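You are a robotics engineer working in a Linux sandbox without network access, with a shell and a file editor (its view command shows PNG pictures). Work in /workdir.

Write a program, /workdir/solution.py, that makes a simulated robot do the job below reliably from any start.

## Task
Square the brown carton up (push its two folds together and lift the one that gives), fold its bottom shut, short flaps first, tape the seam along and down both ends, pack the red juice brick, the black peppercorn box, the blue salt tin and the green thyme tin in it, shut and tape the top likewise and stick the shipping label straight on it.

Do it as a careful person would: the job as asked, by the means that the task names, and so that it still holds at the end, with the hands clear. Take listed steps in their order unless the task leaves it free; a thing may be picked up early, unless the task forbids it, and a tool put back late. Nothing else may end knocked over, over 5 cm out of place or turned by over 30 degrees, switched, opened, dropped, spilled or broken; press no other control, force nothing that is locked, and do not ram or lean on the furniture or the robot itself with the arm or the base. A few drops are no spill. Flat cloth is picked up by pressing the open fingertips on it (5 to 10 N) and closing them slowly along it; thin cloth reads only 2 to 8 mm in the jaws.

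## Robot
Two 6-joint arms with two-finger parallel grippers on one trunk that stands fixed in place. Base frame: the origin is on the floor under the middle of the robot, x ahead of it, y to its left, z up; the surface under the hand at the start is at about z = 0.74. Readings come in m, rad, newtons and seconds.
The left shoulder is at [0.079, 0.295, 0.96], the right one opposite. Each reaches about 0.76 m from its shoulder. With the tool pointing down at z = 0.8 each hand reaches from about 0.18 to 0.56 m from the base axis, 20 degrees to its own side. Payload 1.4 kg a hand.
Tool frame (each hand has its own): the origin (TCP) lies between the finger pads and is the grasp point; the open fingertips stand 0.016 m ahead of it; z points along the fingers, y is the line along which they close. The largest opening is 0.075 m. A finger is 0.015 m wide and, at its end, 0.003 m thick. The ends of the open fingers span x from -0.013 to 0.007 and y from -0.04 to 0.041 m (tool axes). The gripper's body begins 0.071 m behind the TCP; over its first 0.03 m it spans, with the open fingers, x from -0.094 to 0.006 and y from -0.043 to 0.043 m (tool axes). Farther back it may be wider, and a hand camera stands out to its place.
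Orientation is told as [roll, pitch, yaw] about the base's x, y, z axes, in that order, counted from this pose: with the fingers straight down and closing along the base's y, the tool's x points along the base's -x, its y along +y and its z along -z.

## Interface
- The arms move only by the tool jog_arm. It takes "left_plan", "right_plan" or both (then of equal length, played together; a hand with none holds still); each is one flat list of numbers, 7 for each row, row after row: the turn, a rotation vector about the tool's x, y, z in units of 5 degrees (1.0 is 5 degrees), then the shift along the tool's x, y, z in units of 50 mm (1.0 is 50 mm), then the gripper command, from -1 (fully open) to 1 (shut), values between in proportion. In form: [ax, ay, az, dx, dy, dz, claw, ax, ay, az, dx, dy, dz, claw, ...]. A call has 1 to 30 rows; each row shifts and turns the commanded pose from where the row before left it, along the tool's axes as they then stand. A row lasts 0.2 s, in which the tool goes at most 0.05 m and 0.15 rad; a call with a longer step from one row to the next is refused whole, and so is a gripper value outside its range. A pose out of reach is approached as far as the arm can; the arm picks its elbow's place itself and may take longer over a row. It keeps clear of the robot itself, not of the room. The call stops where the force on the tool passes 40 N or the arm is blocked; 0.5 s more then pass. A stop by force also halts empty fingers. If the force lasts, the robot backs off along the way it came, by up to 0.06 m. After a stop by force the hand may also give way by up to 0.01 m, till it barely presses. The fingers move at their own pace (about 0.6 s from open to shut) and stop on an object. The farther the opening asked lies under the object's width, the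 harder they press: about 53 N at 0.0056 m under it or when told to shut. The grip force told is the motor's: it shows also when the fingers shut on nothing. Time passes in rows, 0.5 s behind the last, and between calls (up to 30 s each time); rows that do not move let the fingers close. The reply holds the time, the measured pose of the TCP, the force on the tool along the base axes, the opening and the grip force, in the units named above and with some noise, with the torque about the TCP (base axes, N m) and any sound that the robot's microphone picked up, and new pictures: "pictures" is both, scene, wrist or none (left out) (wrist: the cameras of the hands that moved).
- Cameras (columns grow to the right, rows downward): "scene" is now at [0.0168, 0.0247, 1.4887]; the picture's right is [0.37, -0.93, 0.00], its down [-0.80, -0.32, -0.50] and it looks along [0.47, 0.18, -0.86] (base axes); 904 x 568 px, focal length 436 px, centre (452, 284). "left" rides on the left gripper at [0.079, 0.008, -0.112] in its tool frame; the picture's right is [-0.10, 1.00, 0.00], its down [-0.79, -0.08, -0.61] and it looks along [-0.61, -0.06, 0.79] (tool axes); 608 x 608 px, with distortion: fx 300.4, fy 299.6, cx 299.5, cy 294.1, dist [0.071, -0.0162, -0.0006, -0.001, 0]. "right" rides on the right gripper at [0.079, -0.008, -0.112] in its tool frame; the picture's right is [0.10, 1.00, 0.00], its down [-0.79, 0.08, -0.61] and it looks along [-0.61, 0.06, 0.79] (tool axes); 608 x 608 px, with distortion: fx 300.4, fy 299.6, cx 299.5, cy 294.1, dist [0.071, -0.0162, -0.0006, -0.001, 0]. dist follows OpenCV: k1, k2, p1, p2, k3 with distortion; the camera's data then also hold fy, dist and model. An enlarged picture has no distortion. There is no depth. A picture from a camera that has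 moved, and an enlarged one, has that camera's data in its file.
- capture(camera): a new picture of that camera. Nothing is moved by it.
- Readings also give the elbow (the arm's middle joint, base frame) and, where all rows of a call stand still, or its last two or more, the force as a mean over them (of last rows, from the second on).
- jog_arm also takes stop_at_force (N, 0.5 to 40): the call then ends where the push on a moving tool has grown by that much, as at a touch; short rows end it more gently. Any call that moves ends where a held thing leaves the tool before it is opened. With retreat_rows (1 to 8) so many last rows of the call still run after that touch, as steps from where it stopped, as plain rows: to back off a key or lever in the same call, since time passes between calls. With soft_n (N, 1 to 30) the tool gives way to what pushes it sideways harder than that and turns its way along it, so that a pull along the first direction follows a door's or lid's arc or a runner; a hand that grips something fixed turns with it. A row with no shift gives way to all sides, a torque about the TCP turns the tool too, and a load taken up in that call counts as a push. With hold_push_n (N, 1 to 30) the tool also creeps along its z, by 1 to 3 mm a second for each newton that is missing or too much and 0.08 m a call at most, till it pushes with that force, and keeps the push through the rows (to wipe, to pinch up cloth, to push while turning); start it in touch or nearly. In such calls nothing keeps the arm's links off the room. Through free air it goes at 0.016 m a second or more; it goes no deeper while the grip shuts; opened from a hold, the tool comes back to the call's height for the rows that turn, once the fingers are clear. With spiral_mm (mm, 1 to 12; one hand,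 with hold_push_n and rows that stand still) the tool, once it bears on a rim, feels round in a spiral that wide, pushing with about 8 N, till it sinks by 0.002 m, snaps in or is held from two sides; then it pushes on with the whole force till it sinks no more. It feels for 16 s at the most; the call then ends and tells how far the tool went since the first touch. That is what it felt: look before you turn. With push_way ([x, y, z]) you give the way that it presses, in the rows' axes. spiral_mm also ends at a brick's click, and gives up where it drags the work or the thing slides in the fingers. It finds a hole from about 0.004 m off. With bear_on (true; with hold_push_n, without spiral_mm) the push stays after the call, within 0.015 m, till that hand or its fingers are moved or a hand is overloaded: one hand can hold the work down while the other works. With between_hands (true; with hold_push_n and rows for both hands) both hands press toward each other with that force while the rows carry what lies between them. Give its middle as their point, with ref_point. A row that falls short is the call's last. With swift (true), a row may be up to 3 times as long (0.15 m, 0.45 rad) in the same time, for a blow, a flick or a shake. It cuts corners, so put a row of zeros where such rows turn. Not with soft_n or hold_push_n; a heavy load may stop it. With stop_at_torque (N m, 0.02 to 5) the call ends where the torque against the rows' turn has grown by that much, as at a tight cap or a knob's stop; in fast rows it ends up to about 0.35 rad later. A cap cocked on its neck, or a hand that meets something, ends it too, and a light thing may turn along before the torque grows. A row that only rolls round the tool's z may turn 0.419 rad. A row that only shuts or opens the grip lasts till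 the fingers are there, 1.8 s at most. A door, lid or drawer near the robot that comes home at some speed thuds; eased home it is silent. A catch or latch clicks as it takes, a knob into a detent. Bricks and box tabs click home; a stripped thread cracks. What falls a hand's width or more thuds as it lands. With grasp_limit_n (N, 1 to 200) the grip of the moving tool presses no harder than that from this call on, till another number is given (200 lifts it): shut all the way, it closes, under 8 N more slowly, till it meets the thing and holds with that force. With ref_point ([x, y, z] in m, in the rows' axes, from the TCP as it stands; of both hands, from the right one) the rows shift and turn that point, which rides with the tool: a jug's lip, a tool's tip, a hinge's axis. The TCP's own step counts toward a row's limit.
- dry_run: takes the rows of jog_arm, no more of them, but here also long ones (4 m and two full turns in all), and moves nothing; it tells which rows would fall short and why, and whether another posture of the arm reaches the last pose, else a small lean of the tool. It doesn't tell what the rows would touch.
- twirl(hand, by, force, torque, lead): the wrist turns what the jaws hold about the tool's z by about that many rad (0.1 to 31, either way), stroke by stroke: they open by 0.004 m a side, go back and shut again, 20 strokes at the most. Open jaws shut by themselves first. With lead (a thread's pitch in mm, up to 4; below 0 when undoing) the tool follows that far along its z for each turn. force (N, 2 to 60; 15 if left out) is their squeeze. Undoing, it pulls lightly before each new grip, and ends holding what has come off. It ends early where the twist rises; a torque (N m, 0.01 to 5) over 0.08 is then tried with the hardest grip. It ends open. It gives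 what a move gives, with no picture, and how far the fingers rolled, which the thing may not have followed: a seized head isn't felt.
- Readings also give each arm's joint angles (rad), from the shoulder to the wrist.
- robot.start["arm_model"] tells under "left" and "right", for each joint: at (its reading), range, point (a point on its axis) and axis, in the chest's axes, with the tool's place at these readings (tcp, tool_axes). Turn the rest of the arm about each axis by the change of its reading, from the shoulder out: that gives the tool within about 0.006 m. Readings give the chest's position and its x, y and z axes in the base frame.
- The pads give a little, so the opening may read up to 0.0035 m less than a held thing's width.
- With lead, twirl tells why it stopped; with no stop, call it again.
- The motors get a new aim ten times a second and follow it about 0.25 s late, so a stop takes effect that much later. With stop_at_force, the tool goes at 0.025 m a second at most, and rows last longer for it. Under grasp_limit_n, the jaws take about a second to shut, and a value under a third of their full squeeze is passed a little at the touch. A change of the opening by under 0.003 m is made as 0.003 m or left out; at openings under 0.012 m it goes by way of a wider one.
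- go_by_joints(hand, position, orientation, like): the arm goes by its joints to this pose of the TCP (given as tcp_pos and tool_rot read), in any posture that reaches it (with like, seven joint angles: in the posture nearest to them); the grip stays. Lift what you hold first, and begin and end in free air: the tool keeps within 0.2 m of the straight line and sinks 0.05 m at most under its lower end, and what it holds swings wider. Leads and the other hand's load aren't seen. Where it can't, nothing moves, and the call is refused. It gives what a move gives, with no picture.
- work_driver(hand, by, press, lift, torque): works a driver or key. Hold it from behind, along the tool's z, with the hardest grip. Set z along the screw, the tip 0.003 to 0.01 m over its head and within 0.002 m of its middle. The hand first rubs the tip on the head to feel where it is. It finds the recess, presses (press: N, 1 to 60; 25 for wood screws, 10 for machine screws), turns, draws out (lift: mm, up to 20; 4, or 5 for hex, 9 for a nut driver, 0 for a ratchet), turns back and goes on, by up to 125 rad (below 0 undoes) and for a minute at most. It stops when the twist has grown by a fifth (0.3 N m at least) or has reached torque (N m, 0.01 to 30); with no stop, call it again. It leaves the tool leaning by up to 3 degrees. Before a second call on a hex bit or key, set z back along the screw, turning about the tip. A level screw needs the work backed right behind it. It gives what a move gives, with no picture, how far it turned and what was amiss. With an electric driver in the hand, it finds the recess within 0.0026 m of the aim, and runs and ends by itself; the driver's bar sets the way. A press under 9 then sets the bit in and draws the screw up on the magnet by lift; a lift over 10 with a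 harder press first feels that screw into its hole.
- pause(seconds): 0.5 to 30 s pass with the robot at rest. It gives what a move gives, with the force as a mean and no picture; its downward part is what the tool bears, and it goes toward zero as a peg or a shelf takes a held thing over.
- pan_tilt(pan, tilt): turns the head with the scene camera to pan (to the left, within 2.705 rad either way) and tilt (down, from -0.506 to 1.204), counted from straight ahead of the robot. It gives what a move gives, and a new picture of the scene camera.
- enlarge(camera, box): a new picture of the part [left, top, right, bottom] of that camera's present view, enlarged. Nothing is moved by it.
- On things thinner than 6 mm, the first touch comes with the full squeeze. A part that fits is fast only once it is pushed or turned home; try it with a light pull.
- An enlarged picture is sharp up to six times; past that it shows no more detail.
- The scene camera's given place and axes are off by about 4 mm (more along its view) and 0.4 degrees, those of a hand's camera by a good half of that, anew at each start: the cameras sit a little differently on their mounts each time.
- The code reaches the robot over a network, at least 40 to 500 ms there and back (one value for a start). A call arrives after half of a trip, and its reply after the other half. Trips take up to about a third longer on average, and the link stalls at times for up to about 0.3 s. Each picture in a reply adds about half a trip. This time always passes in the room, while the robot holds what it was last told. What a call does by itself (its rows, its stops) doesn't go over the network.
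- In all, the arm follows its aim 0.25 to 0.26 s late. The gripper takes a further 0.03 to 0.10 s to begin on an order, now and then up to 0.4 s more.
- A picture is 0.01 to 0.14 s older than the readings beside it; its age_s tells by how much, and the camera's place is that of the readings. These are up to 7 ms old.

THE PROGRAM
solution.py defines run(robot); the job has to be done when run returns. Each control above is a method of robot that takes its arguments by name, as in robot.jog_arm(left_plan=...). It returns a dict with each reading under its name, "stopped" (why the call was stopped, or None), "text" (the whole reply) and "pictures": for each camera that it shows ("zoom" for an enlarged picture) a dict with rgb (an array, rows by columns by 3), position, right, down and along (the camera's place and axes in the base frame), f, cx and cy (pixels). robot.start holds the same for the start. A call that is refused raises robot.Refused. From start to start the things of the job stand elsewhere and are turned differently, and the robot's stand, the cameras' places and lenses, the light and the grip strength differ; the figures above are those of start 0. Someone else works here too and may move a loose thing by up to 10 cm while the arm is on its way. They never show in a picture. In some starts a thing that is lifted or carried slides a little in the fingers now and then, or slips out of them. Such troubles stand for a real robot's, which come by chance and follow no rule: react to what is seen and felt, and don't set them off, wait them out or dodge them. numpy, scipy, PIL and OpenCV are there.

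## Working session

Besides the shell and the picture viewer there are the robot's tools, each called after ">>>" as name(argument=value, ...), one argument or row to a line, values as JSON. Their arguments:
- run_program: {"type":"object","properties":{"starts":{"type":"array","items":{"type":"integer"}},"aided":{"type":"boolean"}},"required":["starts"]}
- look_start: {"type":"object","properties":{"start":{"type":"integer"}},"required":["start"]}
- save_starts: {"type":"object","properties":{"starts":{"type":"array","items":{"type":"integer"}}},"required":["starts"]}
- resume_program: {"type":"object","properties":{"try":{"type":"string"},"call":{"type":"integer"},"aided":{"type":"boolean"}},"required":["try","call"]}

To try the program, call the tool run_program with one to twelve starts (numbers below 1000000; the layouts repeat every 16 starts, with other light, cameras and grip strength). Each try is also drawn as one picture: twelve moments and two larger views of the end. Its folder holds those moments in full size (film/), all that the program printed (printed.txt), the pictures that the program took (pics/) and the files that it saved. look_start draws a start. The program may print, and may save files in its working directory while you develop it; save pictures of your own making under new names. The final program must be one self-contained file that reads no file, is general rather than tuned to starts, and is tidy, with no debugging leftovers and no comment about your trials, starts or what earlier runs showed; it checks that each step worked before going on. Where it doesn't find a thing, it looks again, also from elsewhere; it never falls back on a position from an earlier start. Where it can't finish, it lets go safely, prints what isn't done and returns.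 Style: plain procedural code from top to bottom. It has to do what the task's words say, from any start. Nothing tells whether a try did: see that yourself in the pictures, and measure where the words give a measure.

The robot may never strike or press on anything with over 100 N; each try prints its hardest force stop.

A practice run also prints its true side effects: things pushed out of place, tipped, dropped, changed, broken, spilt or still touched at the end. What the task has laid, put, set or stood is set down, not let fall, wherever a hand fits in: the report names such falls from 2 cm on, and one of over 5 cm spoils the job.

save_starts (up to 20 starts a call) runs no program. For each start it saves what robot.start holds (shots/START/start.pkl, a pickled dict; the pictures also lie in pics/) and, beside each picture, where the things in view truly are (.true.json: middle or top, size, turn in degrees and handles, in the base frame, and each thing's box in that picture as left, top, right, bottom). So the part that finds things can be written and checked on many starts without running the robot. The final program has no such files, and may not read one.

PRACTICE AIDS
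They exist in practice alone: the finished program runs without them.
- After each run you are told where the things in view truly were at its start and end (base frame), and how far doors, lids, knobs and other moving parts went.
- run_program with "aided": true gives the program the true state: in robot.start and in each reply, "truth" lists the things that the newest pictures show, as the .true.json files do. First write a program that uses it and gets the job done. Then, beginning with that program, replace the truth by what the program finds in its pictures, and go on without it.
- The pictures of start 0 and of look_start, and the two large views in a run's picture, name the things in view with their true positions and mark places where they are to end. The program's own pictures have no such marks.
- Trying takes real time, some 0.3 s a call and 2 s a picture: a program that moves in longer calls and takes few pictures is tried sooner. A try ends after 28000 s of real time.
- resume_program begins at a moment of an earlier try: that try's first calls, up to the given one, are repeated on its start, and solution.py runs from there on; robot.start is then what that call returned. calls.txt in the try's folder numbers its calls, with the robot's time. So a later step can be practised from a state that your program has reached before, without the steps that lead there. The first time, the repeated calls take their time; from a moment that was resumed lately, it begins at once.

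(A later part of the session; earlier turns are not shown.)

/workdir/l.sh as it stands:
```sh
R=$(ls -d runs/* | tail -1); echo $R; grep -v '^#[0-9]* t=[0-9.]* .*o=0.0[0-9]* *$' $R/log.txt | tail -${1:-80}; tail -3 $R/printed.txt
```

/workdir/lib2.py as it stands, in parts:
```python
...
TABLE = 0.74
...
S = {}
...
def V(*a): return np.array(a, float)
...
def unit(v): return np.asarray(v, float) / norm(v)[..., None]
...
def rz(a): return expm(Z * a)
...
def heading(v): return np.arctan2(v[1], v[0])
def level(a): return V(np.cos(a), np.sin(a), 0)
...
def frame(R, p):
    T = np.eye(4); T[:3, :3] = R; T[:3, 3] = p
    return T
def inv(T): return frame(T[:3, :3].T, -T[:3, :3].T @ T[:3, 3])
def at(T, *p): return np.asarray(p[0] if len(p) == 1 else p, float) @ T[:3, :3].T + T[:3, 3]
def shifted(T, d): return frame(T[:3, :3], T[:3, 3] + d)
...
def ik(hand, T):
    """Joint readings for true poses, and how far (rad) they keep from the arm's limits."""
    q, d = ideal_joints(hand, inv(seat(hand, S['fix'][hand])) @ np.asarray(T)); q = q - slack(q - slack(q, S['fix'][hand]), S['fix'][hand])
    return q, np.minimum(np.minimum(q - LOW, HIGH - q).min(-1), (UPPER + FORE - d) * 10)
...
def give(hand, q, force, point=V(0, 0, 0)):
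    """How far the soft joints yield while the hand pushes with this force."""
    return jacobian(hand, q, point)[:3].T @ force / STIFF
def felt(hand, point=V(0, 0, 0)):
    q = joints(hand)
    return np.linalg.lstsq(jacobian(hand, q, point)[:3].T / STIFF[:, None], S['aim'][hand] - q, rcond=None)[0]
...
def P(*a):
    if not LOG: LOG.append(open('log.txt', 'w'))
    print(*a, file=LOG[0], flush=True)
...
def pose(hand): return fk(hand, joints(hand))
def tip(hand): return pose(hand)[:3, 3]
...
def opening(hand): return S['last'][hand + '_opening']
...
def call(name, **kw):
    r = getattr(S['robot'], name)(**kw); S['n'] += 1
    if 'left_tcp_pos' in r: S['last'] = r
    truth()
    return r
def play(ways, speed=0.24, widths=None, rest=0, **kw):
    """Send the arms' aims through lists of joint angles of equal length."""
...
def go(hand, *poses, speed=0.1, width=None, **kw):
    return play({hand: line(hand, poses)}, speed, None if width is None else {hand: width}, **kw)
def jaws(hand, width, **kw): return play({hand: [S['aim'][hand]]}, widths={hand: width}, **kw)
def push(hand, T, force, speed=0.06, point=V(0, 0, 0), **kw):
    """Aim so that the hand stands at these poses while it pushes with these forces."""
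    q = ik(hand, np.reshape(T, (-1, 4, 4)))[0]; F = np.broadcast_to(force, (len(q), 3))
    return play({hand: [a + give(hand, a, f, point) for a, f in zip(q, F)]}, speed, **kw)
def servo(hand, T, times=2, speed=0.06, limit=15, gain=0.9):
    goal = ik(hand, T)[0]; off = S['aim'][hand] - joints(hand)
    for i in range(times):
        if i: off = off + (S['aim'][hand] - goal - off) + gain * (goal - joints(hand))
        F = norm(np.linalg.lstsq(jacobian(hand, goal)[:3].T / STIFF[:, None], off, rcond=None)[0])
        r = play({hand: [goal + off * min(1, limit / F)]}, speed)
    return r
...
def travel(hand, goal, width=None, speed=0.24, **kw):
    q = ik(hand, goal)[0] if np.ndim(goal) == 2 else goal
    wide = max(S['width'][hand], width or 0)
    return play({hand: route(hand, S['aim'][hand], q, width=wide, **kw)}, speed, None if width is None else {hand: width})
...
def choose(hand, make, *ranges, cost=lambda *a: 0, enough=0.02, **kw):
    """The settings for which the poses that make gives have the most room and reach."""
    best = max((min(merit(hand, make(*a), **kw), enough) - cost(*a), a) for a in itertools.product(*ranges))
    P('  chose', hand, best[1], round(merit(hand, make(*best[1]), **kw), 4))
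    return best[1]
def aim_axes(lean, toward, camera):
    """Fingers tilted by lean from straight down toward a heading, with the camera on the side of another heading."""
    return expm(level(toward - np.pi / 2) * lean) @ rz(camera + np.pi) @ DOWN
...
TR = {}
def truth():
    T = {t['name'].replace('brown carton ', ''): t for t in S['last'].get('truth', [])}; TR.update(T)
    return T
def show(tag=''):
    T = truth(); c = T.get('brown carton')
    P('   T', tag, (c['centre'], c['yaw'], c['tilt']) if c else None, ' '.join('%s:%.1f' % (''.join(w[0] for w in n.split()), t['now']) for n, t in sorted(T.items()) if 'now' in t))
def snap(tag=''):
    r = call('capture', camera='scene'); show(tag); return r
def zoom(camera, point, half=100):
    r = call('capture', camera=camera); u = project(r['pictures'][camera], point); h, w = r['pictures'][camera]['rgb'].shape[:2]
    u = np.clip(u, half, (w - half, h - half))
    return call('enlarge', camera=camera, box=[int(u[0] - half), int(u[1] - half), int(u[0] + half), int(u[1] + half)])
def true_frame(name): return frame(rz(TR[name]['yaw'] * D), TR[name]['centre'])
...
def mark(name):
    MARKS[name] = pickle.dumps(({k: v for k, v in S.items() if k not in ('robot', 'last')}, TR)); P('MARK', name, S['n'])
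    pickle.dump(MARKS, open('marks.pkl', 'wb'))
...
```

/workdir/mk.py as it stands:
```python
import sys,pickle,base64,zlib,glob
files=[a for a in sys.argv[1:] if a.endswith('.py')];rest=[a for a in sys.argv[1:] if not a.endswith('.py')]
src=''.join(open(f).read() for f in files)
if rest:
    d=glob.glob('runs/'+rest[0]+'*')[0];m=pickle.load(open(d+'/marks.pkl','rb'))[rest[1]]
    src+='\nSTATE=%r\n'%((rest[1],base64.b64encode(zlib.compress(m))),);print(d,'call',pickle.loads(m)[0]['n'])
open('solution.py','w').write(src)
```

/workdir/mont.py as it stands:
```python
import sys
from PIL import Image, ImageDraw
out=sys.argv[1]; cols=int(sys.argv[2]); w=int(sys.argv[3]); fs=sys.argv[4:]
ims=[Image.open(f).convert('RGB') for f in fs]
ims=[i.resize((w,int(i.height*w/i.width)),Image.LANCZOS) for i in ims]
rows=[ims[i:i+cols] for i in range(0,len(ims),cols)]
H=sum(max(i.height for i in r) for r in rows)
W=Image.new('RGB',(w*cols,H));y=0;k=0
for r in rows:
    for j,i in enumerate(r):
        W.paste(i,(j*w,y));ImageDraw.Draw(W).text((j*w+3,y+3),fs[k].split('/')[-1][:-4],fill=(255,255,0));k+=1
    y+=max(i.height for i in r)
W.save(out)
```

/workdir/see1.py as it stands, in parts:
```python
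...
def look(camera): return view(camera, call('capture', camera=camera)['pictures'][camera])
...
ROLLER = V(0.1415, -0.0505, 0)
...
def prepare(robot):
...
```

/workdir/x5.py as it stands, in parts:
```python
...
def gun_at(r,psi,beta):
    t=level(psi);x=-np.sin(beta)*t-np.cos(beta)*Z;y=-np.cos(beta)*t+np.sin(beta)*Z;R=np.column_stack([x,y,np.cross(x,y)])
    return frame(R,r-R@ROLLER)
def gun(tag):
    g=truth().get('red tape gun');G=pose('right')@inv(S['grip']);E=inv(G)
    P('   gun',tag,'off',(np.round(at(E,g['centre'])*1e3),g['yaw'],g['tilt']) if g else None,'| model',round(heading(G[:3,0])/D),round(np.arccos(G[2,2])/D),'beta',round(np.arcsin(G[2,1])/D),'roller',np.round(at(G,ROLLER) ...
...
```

View /workdir/v/a.png

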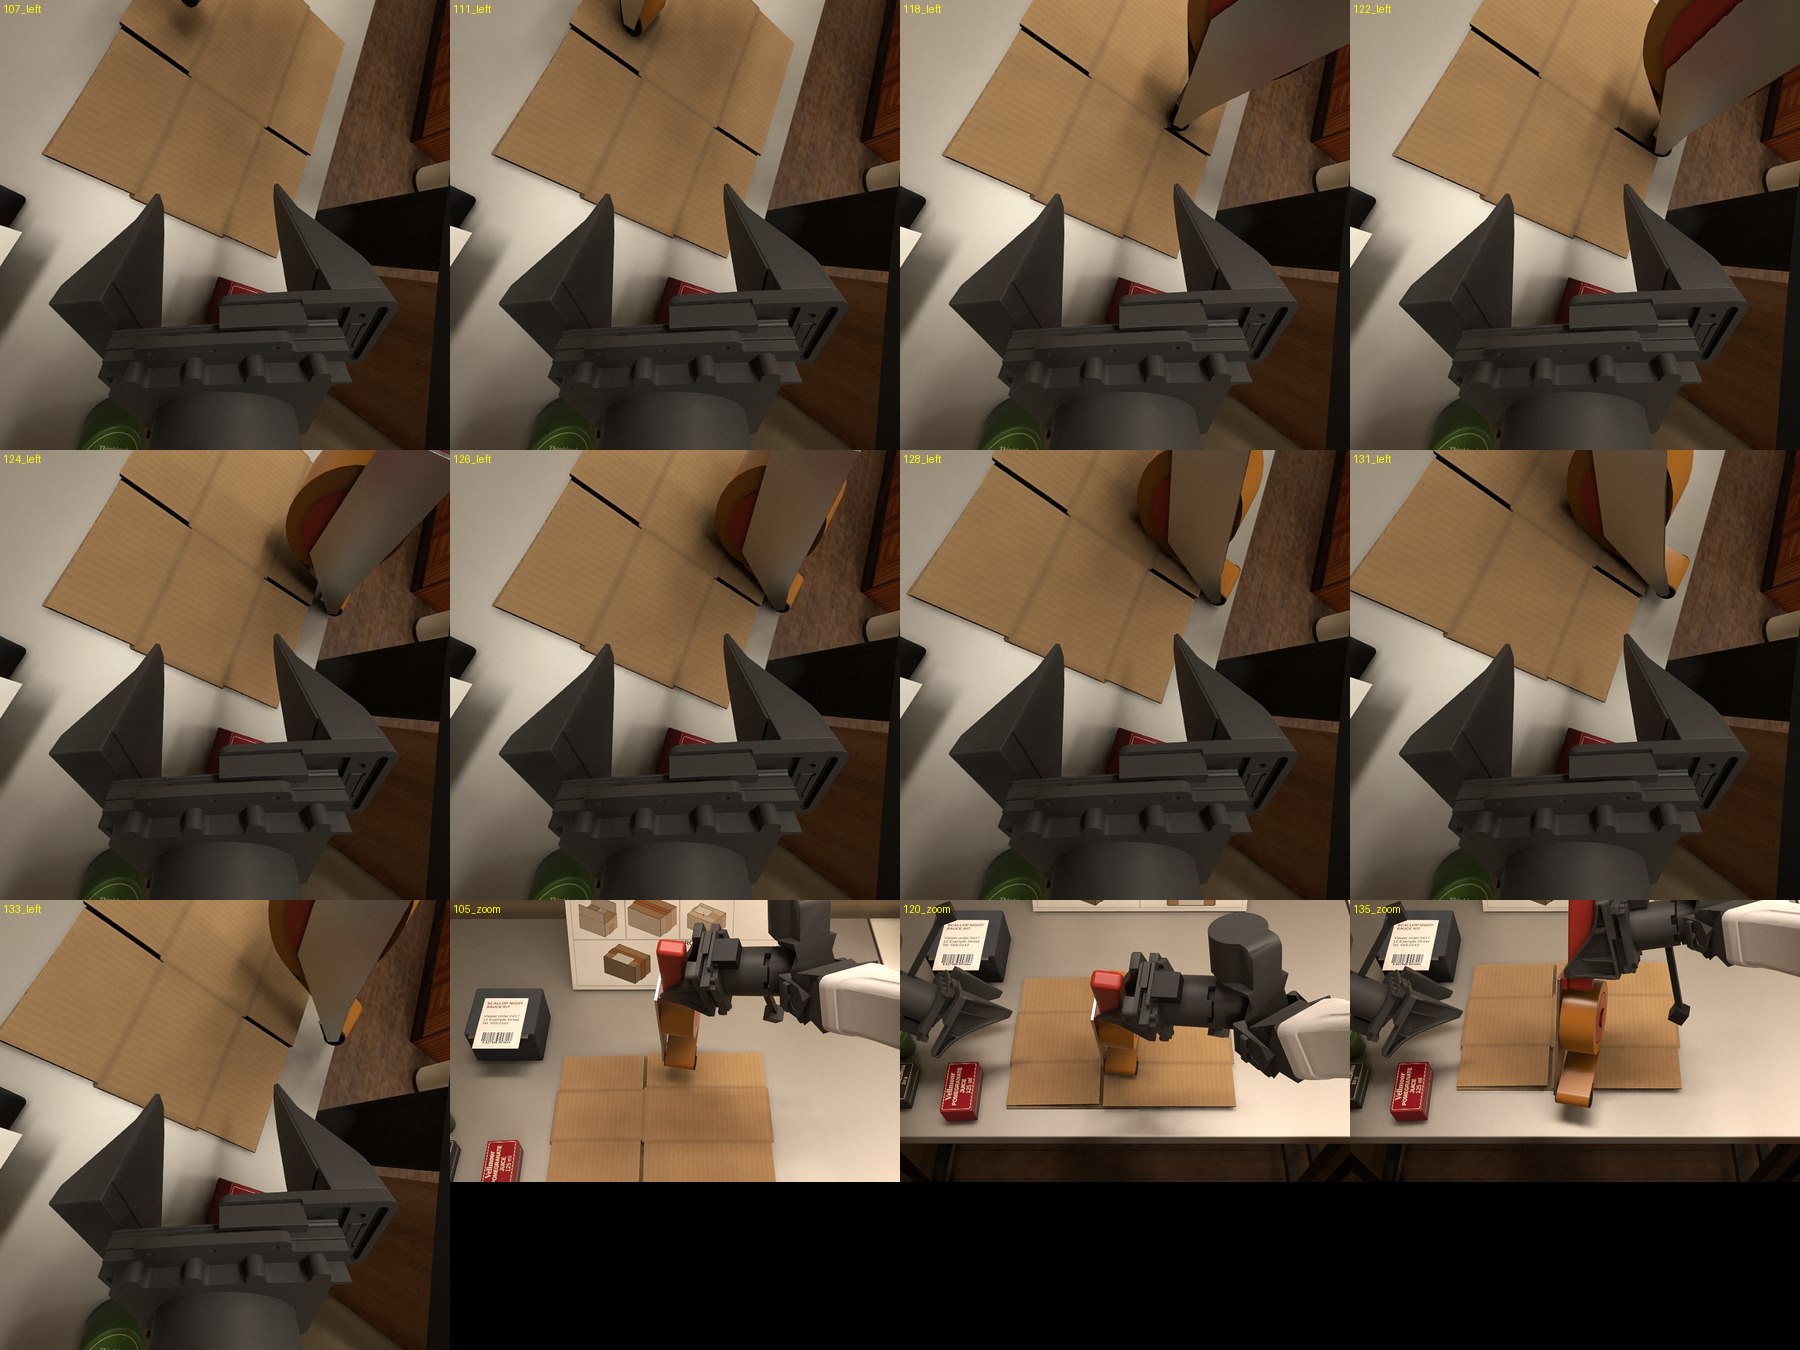

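```bash
cd /workdir; python - <<'E'
s=open('x5.py').read()
open('gun0.py','w').write(s[:s.index('def run')])
E
cat > x6.py <<'E'
def lab(tag):
    l=truth().get('shipping label');P('   label',tag,l and (l['centre'],l['yaw'],l['tilt'],l['foot_top_z']),'tip',np.round(tip('left'),3),np.round(felt('left'),1),opening('left'))
def run(robot):
    st=prepare(robot)
    c=TR['brown carton']['centre'];psi=170*D
    r0=V(c[0]+0.1,c[1]-0.1,0.751+0.012);H=lambda r,b:gun_at(r,psi,b*D)@S['grip'];pt=at(inv(S['grip']),ROLLER);t=level(psi)
    travel('right',H(r0+0.06*Z,40),speed=0.15)
    for b,F,way in ((40,8,(0,0.03,0.06)),(10,16,(0.06,0.09,0.12)),(-10,10,(0.12,0.09,0.06))):
        r=r0+way[0]*t
        servo('right',H(r+0.03*Z,b));go('right',H(r-0.005*Z,b),speed=0.04)
        for s in way: push('right',H(r0+s*t,b),-F*Z,point=pt);gun(s)
        call('pause',seconds=2)
        push('right',H(r0+s*t,b),0*Z,point=pt);go('right',H(r0+s*t+0.05*Z,b));zoom('scene',r0+0.1*t,90)
    travel('right',H(V(0.45,-0.25,0.85),20),speed=0.15)
    L=true_frame('shipping label');e=at(L,0,-0.057,0);h=heading(L[:3,1])
    mk=lambda l,c:[frame(aim_axes(l*D,h,h+c*D),e+level(h)*s) for s in (-0.03,0.016)]
    a=choose('left',mk,(60,70,80),(90,-90),width=0.03,touch=['label feeder'],cost=lambda l,c:-l*1e-5)
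    A,B=mk(*a);travel('left',A,0.03);servo('left',A);go('left',B,speed=0.05);servo('left',B);lab('at');look('left')
    jaws('left',0);lab('shut');look('left')
    for d in (V(0,0,0.01),V(-0.005,0,0.03),V(-0.02,0,0.06),V(-0.05,0,0.1)):
        go('left',shifted(B,d),speed=0.05);zoom('scene',e,70);lab(d)
    look('left');mark('label')
E
python mk.py lib2.py see1.py gun0.py x6.py 019 gun
```

```text
runs/019_start6 call 82
```

>>> resume_program(
  try="runs/019_start6",
  call=82,
  aided=true,
)

```text
start 6: the program crashed; ended at 142 s after 5 calls; force stops 0; side effects: kc gun is still touched; picture: runs/020_start6/film.png
truly, at the start (base frame, m): brown carton middle [0.505, 0.1, 0.742], turned -90.0 degrees; red juice brick middle [0.398, 0.269, 0.758], turned 2.0 degrees; brown carton inside top [0.458, 0.1, 0.818], turned -90.0 degrees; black peppercorn box middle [0.41, 0.37, 0.755], turned 0.0 degrees; blue salt tin middle [0.594, 0.443, 0.76], turned -133.0 degrees; green thyme tin middle [0.488, 0.39, 0.759], turned -179.0 degrees; shipping label middle [0.65, 0.3, 0.815], turned -90.0 degrees; brown carton back bottom flap middle [0.414, -0.05, 0.751], turned to 0.0 degrees (shut 90.0, open 0.0); brown carton front bottom flap middle [0.414, 0.1, 0.742], turned to 0.0 degrees (shut 90.0, open 0.0); brown carton left bottom flap middle [0.418, 0.13, 0.748], turned to 0.0 degrees (shut 90.0, open 0.0); brown carton right bottom flap middle [0.418, -0.08, 0.744], turned to -0.0 degrees (shut 90.0, open 0.0); brown carton back wall middle [0.505, -0.05, 0.751], turned to 178.0 degrees (shut 90.0, open 0.0); brown carton left wall middle [0.505, 0.13, 0.748], turned to 2.0 degrees (shut 90.0, open 0.0); brown carton back top flap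 middle [0.596, -0.05, 0.751], turned to 0.0 degrees (shut 90.0, open 0.0); brown carton left top flap middle [0.592, 0.13, 0.748], turned to 0.0 degrees (shut 90.0, open 0.0); brown carton front top flap middle [0.596, 0.1, 0.742], turned to 0.0 degrees (shut 90.0, open 0.0)
truly, at the end (base frame, m): brown carton middle [0.505, 0.1, 0.742], turned -90.0 degrees; red juice brick middle [0.398, 0.269, 0.758], turned 2.0 degrees; brown carton inside top [0.458, 0.099, 0.819], turned -90.0 degrees; black peppercorn box middle [0.41, 0.37, 0.755], turned 0.0 degrees; blue salt tin middle [0.594, 0.443, 0.76], turned -133.0 degrees; green thyme tin middle [0.488, 0.39, 0.759], turned -179.0 degrees; shipping label middle [0.65, 0.3, 0.815], turned -90.0 degrees; red tape gun middle [0.554, 0.005, 0.905], turned -10.0 degrees; brown carton back wall middle [0.505, -0.05, 0.751], turned to 178.0 degrees (shut 90.0, open 0.0); brown carton back top flap middle [0.596, -0.05, 0.75], turned to 0.5 degrees (shut 90.0, open 0.0); brown carton left wall middle [0.505, 0.13, 0.749], turned to 2.0 degrees (shut 90.0, open 0.0); brown carton back bottom flap middle [0.414, -0.05, 0.751], turned to 0.0 degrees (shut 90.0, open 0.0); brown carton front top flap middle [0.596, 0.1, 0.742], turned to 0.0 degrees (shut 90.0, open 0.0); brown carton front bottom flap middle [0.414, 0.1, 0.742], turned to -0.0 degrees (shut 90.0, open 0.0); brown carton left top flap middle [0.592, 0.13, 0.749], turned to 0.0 degrees (shut 90.0, open 0.0); brown carton right bottom flap middle [0.418, -0.08, 0.744], turned to 0.0 degrees (shut 90.0, open 0.0)
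truly, parts that move: brown carton back bottom flap turns from 90 (shut) to 0 (open) degrees: 0 at the start, 0 to 0 on the way, 0 at the end; brown carton front bottom flap turns from 90 (shut) to 0 (open) degrees: 0 at the start, 0 to 0 on the way, -0 at the end; brown carton left bottom flap turns from 90 (shut) to 0 (open) degrees: 0 at the start, 0 to 0 on the way, 0 at the end; brown carton right bottom flap turns from 90 (shut) to 0 (open) degrees: -0 at the start, -0 to -0 on the way, 0 at the end; brown carton back wall turns from 90 (shut) to 0 (open) degrees: 178 at the start, 178 to 178 on the way, 178 at the end; brown carton left wall turns from 90 (shut) to 0 (open) degrees: 2 at the start, 2 to 2 on the way, 2 at the end; brown carton back top flap turns from 90 (shut) to 0 (open) degrees: 0 at the start, 0 to 0.5 on the way, 0.5 at the end; brown carton left top flap turns from 90 (shut) to 0 (open) degrees: 0 at the start, 0 to 0 on the way, 0 at the end
Traceback (most recent call last):
  File "solution.py", line 455, in run
    for s in way: push('right',H(r0+s*t,b),-F*Z,point=pt);gun(s)
                  ~~~~^^^^^^^^^^^^^^^^^^^^^^^^^^^^^^^^^^^
  File "solution.py", line 197, in push
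    return play({hand: [a + give(hand, a, f, point) for a, f in zip(q, F)]}, speed, **kw)
  File "solution.py", line 180, in play
    raise Failed(r['stopped'] or 'out of reach')
<run_path>.Failed: stopped in row 9 (right hand): the arm was blocked; the commanded pose is now the measured one
```

```bash
cd /workdir; sh l.sh 60 | cut -c1-220; R=$(ls -d runs/* | tail -1); python mont.py v/a.png 4 450 $(ls $R/pics/*zoom.png) $(ls $R/pics/*left.png | tail -3)
```

```text
runs/020_start6
#87 t=141.7 r p=[0.515  0.0341 0.9267] F=[-3.7 -3.6 -9.3] o=0.0218 stopped in row 9 (right hand): the arm was blocked; the commanded pose is now the measured one
!! stopped in row 9 (right hand): the arm was blocked; the commanded pose is now the measured one
  File "solution.py", line 180, in play
    raise Failed(r['stopped'] or 'out of reach')
<run_path>.Failed: stopped in row 9 (right hand): the arm was blocked; the commanded pose is now the measured onels: cannot access 'runs/020_start6/pics/*zoom.png': No such file or directory
ls: cannot access 'runs/020_start6/pics/*left.png': No such file or directory
Traceback (most recent call last):
AttributeError: '_idat' object has no attribute 'fileno'

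During handling of the above exception, another exception occurred:

Traceback (most recent call last):
  File "/workdir/mont.py", line 13, in <module>
    W.save(out)
    ~~~~~~^^^^^
ValueError: cannot write empty image
```

View /workdir/v/a.png

```bash
cd /workdir; sed -i 's/((40,8,(0,0.03,0.06)),(10,16,(0.06,0.09,0.12)),(-10,10,(0.12,0.09,0.06)))/((60,2,(0,0.03,0.06)),(0,4,(0.06,0.09,0.12)),(-15,3,(0.12,0.09,0.06)))/' x6.py; python mk.py lib2.py see1.py gun0.py x6.py 019 gun
cat > m.sh <<'E'
# m.sh cols width pattern [tail n]: montage of last run's pictures
R=$(ls -d runs/* | tail -1); F=$(ls $R/pics/*.png | grep -v '/000_' | grep -E "$3" | tail -${4:-12}); [ -n "$F" ] && python mont.py v/a.png $1 $2 $F
E
```

```text
runs/019_start6 call 82
```

>>> resume_program(
  try="runs/019_start6",
  call=82,
  aided=true,
)

```text
start 6: the program ran to its end; ended at 207 s after 57 calls; force stops 0; side effects: kc label is still touched; kc gun is still touched; picture: runs/021_start6/film.png
truly, at the start (base frame, m): brown carton middle [0.505, 0.1, 0.742], turned -90.0 degrees; red juice brick middle [0.398, 0.269, 0.758], turned 2.0 degrees; brown carton inside top [0.458, 0.1, 0.818], turned -90.0 degrees; black peppercorn box middle [0.41, 0.37, 0.755], turned 0.0 degrees; blue salt tin middle [0.594, 0.443, 0.76], turned -133.0 degrees; green thyme tin middle [0.488, 0.39, 0.759], turned -179.0 degrees; shipping label middle [0.65, 0.3, 0.815], turned -90.0 degrees; brown carton back bottom flap middle [0.414, -0.05, 0.751], turned to 0.0 degrees (shut 90.0, open 0.0); brown carton front bottom flap middle [0.414, 0.1, 0.742], turned to 0.0 degrees (shut 90.0, open 0.0); brown carton left bottom flap middle [0.418, 0.13, 0.748], turned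 to 0.0 degrees (shut 90.0, open 0.0); brown carton right bottom flap middle [0.418, -0.08, 0.744], turned to -0.0 degrees (shut 90.0, open 0.0); brown carton back wall middle [0.505, -0.05, 0.751], turned to 178.0 degrees (shut 90.0, open 0.0); brown carton left wall middle [0.505, 0.13, 0.748], turned to 2.0 degrees (shut 90.0, open 0.0); brown carton back top flap middle [0.596, -0.05, 0.751], turned to 0.0 degrees (shut 90.0, open 0.0); brown carton left top flap middle [0.592, 0.13, 0.748], turned to 0.0 degrees (shut 90.0, open 0.0); brown carton front top flap middle [0.596, 0.1, 0.742], turned to 0.0 degrees (shut 90.0, open 0.0)
truly, at the end (base frame, m): brown carton middle [0.505, 0.1, 0.742], turned -90.0 degrees; red juice brick middle [0.398, 0.269, 0.758], turned 2.0 degrees; brown carton inside top [0.458, 0.1, 0.818], turned -90.0 degrees; black peppercorn box middle [0.41, 0.37, 0.755], turned 0.0 degrees; blue salt tin middle [0.594, 0.443, 0.76], turned -133.0 degrees; shipping label middle [0.595, 0.301, 0.892], turned -90.0 degrees; red tape gun middle [0.438, -0.257, 0.972], turned -15.0 degrees; label feeder middle [0.676, 0.3, 0.777], turned -90.0 degrees; brown carton left wall middle [0.505, 0.13, 0.748], turned to 2.0 degrees (shut 90.0, open 0.0); brown carton left top flap middle [0.592, 0.13, 0.748], turned to 0.0 degrees (shut 90.0, open 0.0); brown carton left bottom flap middle [0.418, 0.13, 0.748], turned to 0.0 degrees (shut 90.0, open 0.0); brown carton front top flap middle [0.596, 0.1, 0.742], turned to 0.0 degrees (shut 90.0, open 0.0); brown carton front bottom flap middle [0.414, 0.1, 0.742], turned to 0.0 degrees (shut 90.0, open 0.0); brown carton back bottom flap middle [0.414, -0.05, 0.751], turned to 0.2 degrees (shut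 90.0, open 0.0); purple shallot pot middle [0.397, -0.471, 0.76], turned 90.0 degrees; brown carton back wall middle [0.505, -0.05, 0.751], turned to 178.0 degrees (shut 90.0, open 0.0)
truly, parts that move: brown carton back bottom flap turns from 90 (shut) to 0 (open) degrees: 0 at the start, 0 to 0.2 on the way, 0.2 at the end; brown carton front bottom flap turns from 90 (shut) to 0 (open) degrees: 0 at the start, 0 to 0 on the way, 0 at the end; brown carton left bottom flap turns from 90 (shut) to 0 (open) degrees: 0 at the start, 0 to 0 on the way, 0 at the end; brown carton right bottom flap turns from 90 (shut) to 0 (open) degrees: -0 at the start, -0 to -0 on the way, -0 at the end; brown carton back wall turns from 90 (shut) to 0 (open) degrees: 178 at the start, 178 to 178 on the way, 178 at the end; brown carton left wall turns from 90 (shut) to 0 (open) degrees: 2 at the start, 2 to 2 on the way, 2 at the end; brown carton back top flap turns from 90 (shut) to 0 (open) degrees: 0 at the start, 0 to 0.5 on the way, 0.5 at the end; brown carton left top flap turns from 90 (shut) to 0 (open) degrees: 0 at the start, 0 to 0 on the way, 0 at the end
```

```bash
cd /workdir; sh l.sh 60 | cut -c1-220; sh m.sh 4 450 'zoom|left'
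```

```text
runs/021_start6
   gun 0 off (array([-1.,  2.,  1.]), -7.0, 91) | model -10 90 beta 61 roller [ 0.606 -0.003  0.762] F [-1.4 -0.6 -1.6] o 0.0218
   gun 0.03 off (array([1., 4., 3.]), -8.0, 91) | model -11 89 beta 61 roller [ 0.583 -0.001  0.762] F [-8.1 -3.3  2.4] o 0.0218
   gun 0.06 off (array([0., 4., 3.]), -8.0, 90) | model -11 89 beta 61 roller [0.552 0.004 0.761] F [-7.8 -2.9  2.2] o 0.0218
   gun 0.06 off (array([-1., -0.,  1.]), 113.0, 93) | model 178 90 beta -2 roller [0.538 0.011 0.764] F [ 0.3  0.5 -4.8] o 0.0218
   gun 0.09 off (array([-0.,  2.,  4.]), 67.0, 94) | model 14 90 beta 1 roller [0.527 0.015 0.764] F [-0.3 -0.3 -4.2] o 0.0218
   gun 0.12 off (array([-1.,  2.,  3.]), 60.0, 94) | model 12 91 beta 1 roller [0.499 0.022 0.764] F [-0.5 -0.7 -3.8] o 0.0218
   gun 0.12 off (array([-1., -1.,  2.]), 162.0, 92) | model 172 89 beta -18 roller [0.473 0.021 0.764] F [ 0.4 -0.3 -3.3] o 0.0218
   gun 0.09 off (array([ 1., -2., -0.]), 166.0, 91) | model 174 89 beta -21 roller [0.481 0.018 0.764] F [ 1.2 -1.4 -3. ] o 0.0218
   gun 0.06 off (array([ 1., -1., -0.]), 166.0, 91) | model 174 89 beta -22 roller [0.512 0.012 0.765] F [ 1.1 -0.7 -3.3] o 0.0218
UNREACHABLE right [ 0.2368  1.2684  0.2411  0.6525  1.1872 -0.3134] -0.028666431832848893
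  chose left (70, 90) 0.0334
   label at ([0.65, 0.3, 0.815], -90.0, 0, [0.814, 0.816]) tip [0.609 0.3   0.815] [ 5.5  0.9 -2.4] 0.0296
   label shut ([0.651, 0.3, 0.821], -90.0, 0, [0.815, 0.828]) tip [0.611 0.3   0.82 ] [ 5.1  1.1 -2.9] 0.0004
   label [0.   0.   0.01] ([0.651, 0.3, 0.823], -90.0, 5, [0.815, 0.831]) tip [0.611 0.299 0.824] [-3.8 -0.5  0.7] 0.0004
   label [-0.005  0.     0.03 ] ([0.644, 0.301, 0.832], -90.0, 18, [0.815, 0.849]) tip [0.605 0.3   0.841] [-3.5 -0.4  1. ] 0.0004
   label [-0.02  0.    0.06] ([0.625, 0.303, 0.851], -90.0, 33, [0.822, 0.88]) tip [0.591 0.3   0.872] [-5.6 -0.8  1.8] 0.0004
   label [-0.05  0.    0.1 ] ([0.595, 0.302, 0.892], -90.0, 34, [0.863, 0.921]) tip [0.562 0.3   0.914] [-5.2 -0.5  1.4] 0.0004
MARK label 139
```

View /workdir/v/a.png

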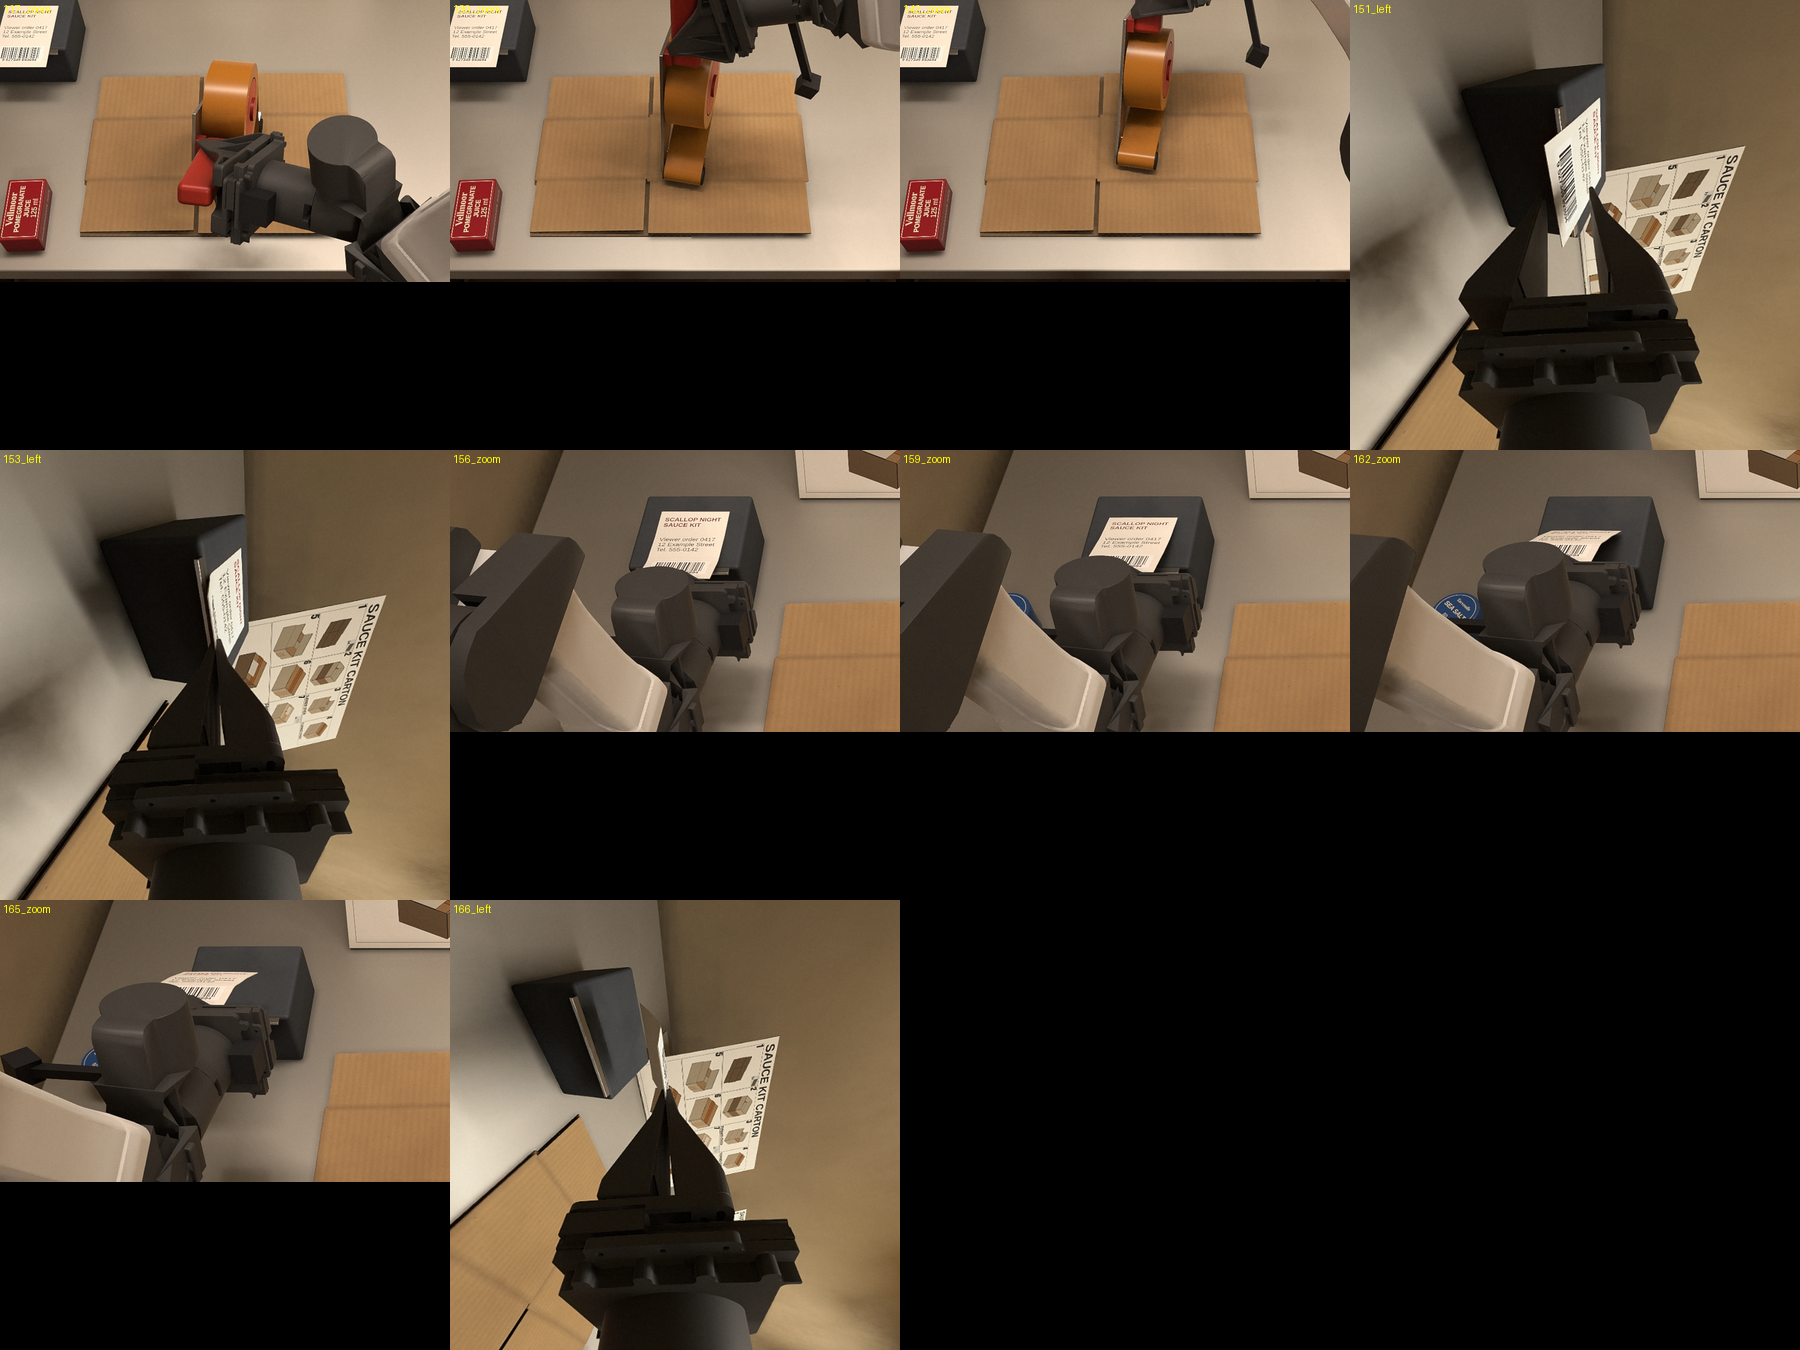

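```bash
cd /workdir; for r in 008_start11 009_start1 010_start6 011_start6; do echo "== $r"; sed -n '/^def run/,$p' runs/$r/solution.py | cut -c1-170 | tail -22; done 2>/dev/null | head -90
```

```text
== 008_start11
    c=V(0.405,0.05,0.74);A=rz(0*D)
    W=lambda x,y,z:c+A@V(x,y,z)
    RL=A@rx(-25*D)@DOWN_AXES;RR=A@rx(20*D)@DOWN_AXES
    S['grip']['left']=1;S['grip']['right']=1
    xl,xr=-0.03,-0.03
    swing('left',*tip(W(xl,0.120,0.08),RL))
    swing('right',*tip(W(xr,-0.272,0.08),RR))
    move(left=[tip(W(xl,0.120,0.01),RL)],right=[tip(W(xr,-0.272,0.01),RR)],speed=0.08)
    for z in (0.0,-0.006,-0.012,-0.018,-0.012):
        move(left=[tip(W(xl,0.120,z),RL)],right=[tip(W(xr,-0.272,z),RR)],speed=0.03)
    z=-0.010
    move(left=[tip(W(xl,0.105,z),RL)],right=[tip(W(xr,-0.255,z),RR)],speed=0.03)
    show('touch')
    move(left=[tip(W(xl,0.095,z),RL)],right=[tip(W(xr,-0.240,z),RR)],speed=0.03)
    snap('push')
    for a in (2,5,10,20,35,50,70,90,105):
        move(right=[tip(W(xr,-0.105-0.135*np.cos(a*D),0.135*np.sin(a*D)-0.004),RR)],speed=0.06)
        show('nopic') if a not in (10,50,90,105) else snap(a)
    for a in (90,70,50,30):
        move(right=[tip(W(xr,-0.105-0.135*np.cos(a*D),0.135*np.sin(a*D)),RR)],speed=0.06)
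        show('nopic')
    snap()
== 009_start1
def run(robot):
    begin(robot)
    call('pan_tilt',pan=0,tilt=1.0)
    S['grip']['left']=1;S['grip']['right']=1
    first=True
    for tl,tr in ((-10,10),(-25,-15),(15,-15)):
        T=truth()['brown carton'];c=V(*T['centre'][:2],0.74);A=rz((T['yaw']+90)*D)
        W=lambda x,y,z:c+A@V(x,y,z)
        RL=A@rx(tl*D)@DOWN_AXES;RR=A@rx(tr*D)@DOWN_AXES
        if first:
            swing('left',*tip(W(0,0.125,0.08),RL))
            swing('right',*tip(W(0,-0.275,0.08),RR));first=False
        move(left=[tip(W(0,0.125,0.03),RL),tip(W(0,0.125,-0.008),RL)],right=[tip(W(0,-0.275,0.03),RR),tip(W(0,-0.275,-0.008),RR)],speed=0.08)
        for f,z in ((5,0),(12,0),(18,0.003),(24,0.003),(30,0.01)):
            move(left=[pressing('left',*tip(W(0,0.108,-0.002),RL),A@V(0,-f,-2))],right=[pressing('right',*tip(W(0,-0.258,z),RR),A@V(0,f,0))],speed=0.04)
            P('   tips',A.T@(tip_of('left')-c),A.T@(tip_of('right')-c),A.T@felt('left'),A.T@felt('right'));show(f)
            if truth()['left wall']['now']>5: break
        snap()
        if truth()['left wall']['now']>5: break
        move(left=[tip(W(0,0.125,0.0),RL)],right=[tip(W(0,-0.275,0.0),RR)],speed=0.08)
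== 010_start6
    RR=A@rx(25*D)@ry(-10*D)@DOWN_AXES
    RL=A@axes(V(np.sin(35*D),0,-np.cos(35*D)),V(0,1,0))
    swing('right',*tip(W(0,-0.2,0.06),RR))
    move(right=[tip(W(0,-0.2,0.012),RR),pressing('right',*tip(W(0,-0.2,0.012),RR),V(0,0,-8))],speed=0.06)
    yl=-0.12
    swing('left',*tip(W(-0.15,yl,0.06),RL))
    move(left=[tip(W(-0.15,yl,-0.008),RL)],speed=0.06)
    r=call('capture',camera='left');u=project(r['pictures']['left'],W(-0.128,-0.105,0.005));call('enlarge',camera='left',box=[int(u[0]-100),int(u[1]-100),int(u[0]+100),in
    move(left=[pressing('left',*tip(W(-0.128,yl,-0.002),RL),A@V(3,0,0))],speed=0.04);show('edge')
    for a in (10,25,45,65):
        move(left=[pressing('left',*tip(W(-0.053-0.066*np.cos(a*D),yl,0.008+0.066*np.sin(a*D)),RL),V(0,0,0.5))],speed=0.05);show(a);P(A.T@(tip_of('left')-c),felt('left'))
    snap()
    move(left=[tip(W(-0.10,-0.09,0.02),RL)],speed=0.05);show('down')
    move(left=[tip(W(-0.088,-0.085,0.004),RL),pressing('left',*tip(W(-0.088,-0.085,0.004),RL),V(0,0,-8))],speed=0.05);show('pressed')
    RR=A@rx(20*D)@DOWN_AXES
    move(right=[tip(W(-0.03,-0.2,0.04),RR),tip(W(-0.03,-0.275,0.04),RR),tip(W(-0.03,-0.275,-0.006),RR)],speed=0.08)
    move(right=[pressing('right',*tip(W(-0.03,-0.257,0.0),RR),A@V(0,5,0))],speed=0.04);snap('B')
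    for a in (5,10,20,30,45):
        move(right=[pressing('right',*tip(W(-0.03,-0.105-0.152*np.cos(a*D),0.152*np.sin(a*D)-0.003),RR),A@V(0,5*np.cos(a*D),-5*np.sin(a*D)+1.5))],speed=0.05);show(a);P(A.
    snap()
    move(right=[tip(W(-0.03,-0.275,0.10),RR)],speed=0.05);show('released')
    call('pause',seconds=5);snap('later')
== 011_start6
    RL=A@axes(V(np.sin(40*D),0,-np.cos(40*D)),V(0,1,0))
    swing('right',*tip(W(0.03,-0.08,0.06),RR))
    move(right=[tip(W(0.03,-0.08,0.010),RR),pressing('right',*tip(W(0.03,-0.08,0.010),RR),V(0,0,-12))],speed=0.06)
    yl=-0.135
    swing('left',*tip(W(-0.155,yl,0.06),RL))
    move(left=[tip(W(-0.155,yl,-0.006),RL)],speed=0.06);loc('left')
    move(left=[pressing('left',*tip(W(-0.125,yl,0.002),RL),A@V(7,0,0))],speed=0.04);show('edge');loc('left')
    r=call('capture',camera='left');u=project(r['pictures']['left'],tip_of('left'));call('enlarge',camera='left',box=[int(u[0]-100),int(u[1]-100),int(u[0]+100),int(u[1]+1
    e=A.T@(tip_of('left')-c)
    for z in (0.01,0.018,0.026):
        move(left=[pressing('left',*tip(W(e[0],yl,z),RL),A@V(5,0,1))],speed=0.04);show(z);loc('left')
    snap()
    move(left=[tip(W(-0.085,-0.08,0.02),RL)],speed=0.05);show('down');loc('left')
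    move(left=[tip(W(-0.085,-0.07,0.004),RL),pressing('left',*tip(W(-0.085,-0.07,0.004),RL),V(0,0,-12))],speed=0.05);snap('pressed');loc('left')
    RR=A@rx(20*D)@DOWN_AXES
    move(right=[tip(W(0.03,-0.08,0.04),RR),tip(W(-0.03,-0.275,0.04),RR),tip(W(-0.03,-0.275,-0.006),RR)],speed=0.1)
    move(right=[pressing('right',*tip(W(-0.03,-0.255,0.0),RR),A@V(0,6,0))],speed=0.04);show('B');loc('right')
    for a in (5,10,20,30,45,60,75,90):
        move(right=[pressing('right',*tip(W(-0.03,-0.105-0.148*np.cos(a*D),0.148*np.sin(a*D)-0.003),RR),A@V(0,5*np.cos(a*D)+2*np.sin(a*D),-2*np.sin(a*D)*np.cos(a*D)+1.5*n
    snap()
    move(right=[tip(W(-0.03,-0.275,0.15),RR)],speed=0.05);show('released')
    call('pause',seconds=5);snap('later')
```

```bash
cd /workdir
cat > x7.py <<'E'
def press(moves,speed=0.05,**kw):
    """moves: hand -> (pose, force, point)"""
    ways={}
    for h,(T,F,pt) in moves.items():
        q=ik(h,shifted(T,-T[:3,:3]@pt))[0];ways[h]=[q+give(h,q,F,pt)]
    return play(ways,speed,**kw)
def run(robot):
    st=prepare(robot)
    C=frame(rz((TR['brown carton']['yaw']+90)*D),(*TR['brown carton']['centre'][:2],TABLE));A=C[:3,:3];yaw=heading(A[:,0])
    W=lambda R,*p:frame(R,at(C,*p))
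    RL=aim_axes(35*D,yaw-90*D,yaw+180*D);RR=aim_axes(30*D,yaw+90*D,yaw+180*D);w=0.04
    pl=V(0,0,0);pr=V(0,-np.sign(RR[2,1])*w/2,0)
    def loc(tag):
        show(tag);P('      L',np.round(at(inv(C),tip('left')),3),np.round(A.T@felt('left'),1),'R',np.round(at(inv(C),at(pose('right'),pr)),3),np.round(A.T@felt('right',pr),1))
    TR_=lambda *p:shifted(W(RR,*p),-RR@pr)
    travel('left',W(RL,0,0.122,0.06),0);travel('right',TR_(0,-0.275,0.06),w)
    go('left',W(RL,0,0.122,-0.006),speed=0.06);go('right',TR_(0,-0.275,-0.006),speed=0.06);loc('down')
    press({'left':(W(RL,0,0.1,-0.004),0*Z,pl),'right':(W(RR,0,-0.25,-0.004),0*Z,pr)});loc('touch')
    for F in (6,12,18,24):
        press({'left':(W(RL,0,0.108,0),A@V(0,-F,-2),pl),'right':(W(RR,0,-0.256,0.001),A@V(0,F,0),pr)});loc(F)
    for z,F in ((0.012,24),(0.025,24),(0.04,24),(0.055,24),(0.07,20)):
        th=np.arcsin(z/0.15);d=unit(V(0,0.21+0.15*np.cos(th),-z))
        press({'left':(W(RL,0,0.108,0),A@V(0,-F,-2),pl),'right':(W(RR,0,-0.106-0.15*np.cos(th),z),A@(d*F+V(0,0,1.5)),pr)});loc(z)
    snap();mark('opened')
    if TR['left wall']['now']<10: return
    for a,F in ((40,14),(55,12),(70,11),(85,11),(98,11)):
        th=a*D;z=0.145*np.sin(th);d=unit(V(0,0.21+0.15*np.cos(th),-z))
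        press({'left':(W(RL,0,0.108,0),A@V(0,-F*d[1],-2),pl),'right':(W(RR,0,-0.108-0.145*np.cos(th),z+0.002),A@(d*F),pr)});loc(a)
    snap();mark('upright')
E
python mk.py lib2.py see1.py x7.py 019 calibrated
```

```text
runs/019_start6 call 61
```

>>> resume_program(
  try="runs/019_start6",
  call=61,
  aided=true,
)

```text
start 6: the program ran to its end; ended at 118 s after 15 calls; force stops 0; side effects: none; picture: runs/022_start6/film.png
truly, at the start (base frame, m): brown carton middle [0.505, 0.1, 0.742], turned -90.0 degrees; red juice brick middle [0.398, 0.269, 0.758], turned 2.0 degrees; brown carton inside top [0.458, 0.1, 0.818], turned -90.0 degrees; black peppercorn box middle [0.41, 0.37, 0.755], turned 0.0 degrees; blue salt tin middle [0.594, 0.443, 0.76], turned -133.0 degrees; green thyme tin middle [0.488, 0.39, 0.759], turned -179.0 degrees; shipping label middle [0.65, 0.3, 0.815], turned -90.0 degrees; brown carton back bottom flap middle [0.414, -0.05, 0.751], turned to 0.0 degrees (shut 90.0, open 0.0); brown carton front bottom flap middle [0.414, 0.1, 0.742], turned to 0.0 degrees (shut 90.0, open 0.0); brown carton left bottom flap middle [0.418, 0.13, 0.748], turned to 0.0 degrees (shut 90.0, open 0.0); brown carton right bottom flap middle [0.418, -0.08, 0.744], turned to -0.0 degrees (shut 90.0, open 0.0); brown carton back wall middle [0.505, -0.05, 0.751], turned to 178.0 degrees (shut 90.0, open 0.0); brown carton left wall middle [0.505, 0.13, 0.748], turned to 2.0 degrees (shut 90.0, open 0.0); brown carton back top flap middle [0.596, -0.05, 0.751], turned to 0.0 degrees (shut 90.0, open 0.0); brown carton left top flap middle [0.592, 0.13, 0.748], turned to 0.0 degrees (shut 90.0, open 0.0); brown carton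 front top flap middle [0.596, 0.1, 0.742], turned to 0.0 degrees (shut 90.0, open 0.0)
truly, at the end (base frame, m): brown carton middle [0.505, 0.13, 0.742], turned -91.0 degrees; red juice brick middle [0.398, 0.269, 0.758], turned 2.0 degrees; brown carton inside top [0.458, 0.13, 0.818], turned -91.0 degrees; black peppercorn box middle [0.41, 0.37, 0.755], turned 0.0 degrees; green thyme tin middle [0.488, 0.39, 0.759], turned -179.0 degrees; shipping label middle [0.65, 0.3, 0.815], turned -90.0 degrees; brown carton left wall middle [0.505, 0.16, 0.748], turned to 2.0 degrees (shut 90.0, open 0.0); brown carton front bottom flap middle [0.414, 0.131, 0.742], turned to 0.0 degrees (shut 90.0, open 0.0); brown carton left bottom flap middle [0.418, 0.161, 0.748], turned to 0.0 degrees (shut 90.0, open 0.0); brown carton back wall middle [0.503, -0.02, 0.751], turned to 178.0 degrees (shut 90.0, open 0.0); brown carton right wall middle [0.502, -0.05, 0.744], turned to 2.0 degrees (shut 90.0, open 0.0); brown carton left top flap middle [0.593, 0.159, 0.748], turned to 0.0 degrees (shut 90.0, open 0.0); brown carton front top flap middle [0.596, 0.129, 0.742], turned to 0.0 degrees (shut 90.0, open 0.0); brown carton back bottom flap middle [0.412, -0.019, 0.751], turned to 0.0 degrees (shut 90.0, open 0.0); brown carton right bottom flap middle [0.415, -0.049, 0.744], turned to -0.0 degrees (shut 90.0, open 0.0); brown carton right top flap middle [0.59, -0.051, 0.744], turned to -0.0 degrees (shut 90.0, open 0.0)
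truly, parts that move: brown carton back bottom flap turns from 90 (shut) to 0 (open) degrees: 0 at the start, 0 to 0 on the way, 0 at the end; brown carton front bottom flap turns from 90 (shut) to 0 (open) degrees: 0 at the start, 0 to 0 on the way, 0 at the end; brown carton left bottom flap turns from 90 (shut) to 0 (open) degrees: 0 at the start, 0 to 0 on the way, 0 at the end; brown carton right bottom flap turns from 90 (shut) to 0 (open) degrees: -0 at the start, -0 to -0 on the way, -0 at the end; brown carton back wall turns from 90 (shut) to 0 (open) degrees: 178 at the start, 178 to 178 on the way, 178 at the end; brown carton left wall turns from 90 (shut) to 0 (open) degrees: 2 at the start, 2 to 2 on the way, 2 at the end; brown carton back top flap turns from 90 (shut) to 0 (open) degrees: 0 at the start, 0 to 0 on the way, 0 at the end; brown carton left top flap turns from 90 (shut) to 0 (open) degrees: 0 at the start, 0 to 0 on the way, 0 at the end
```

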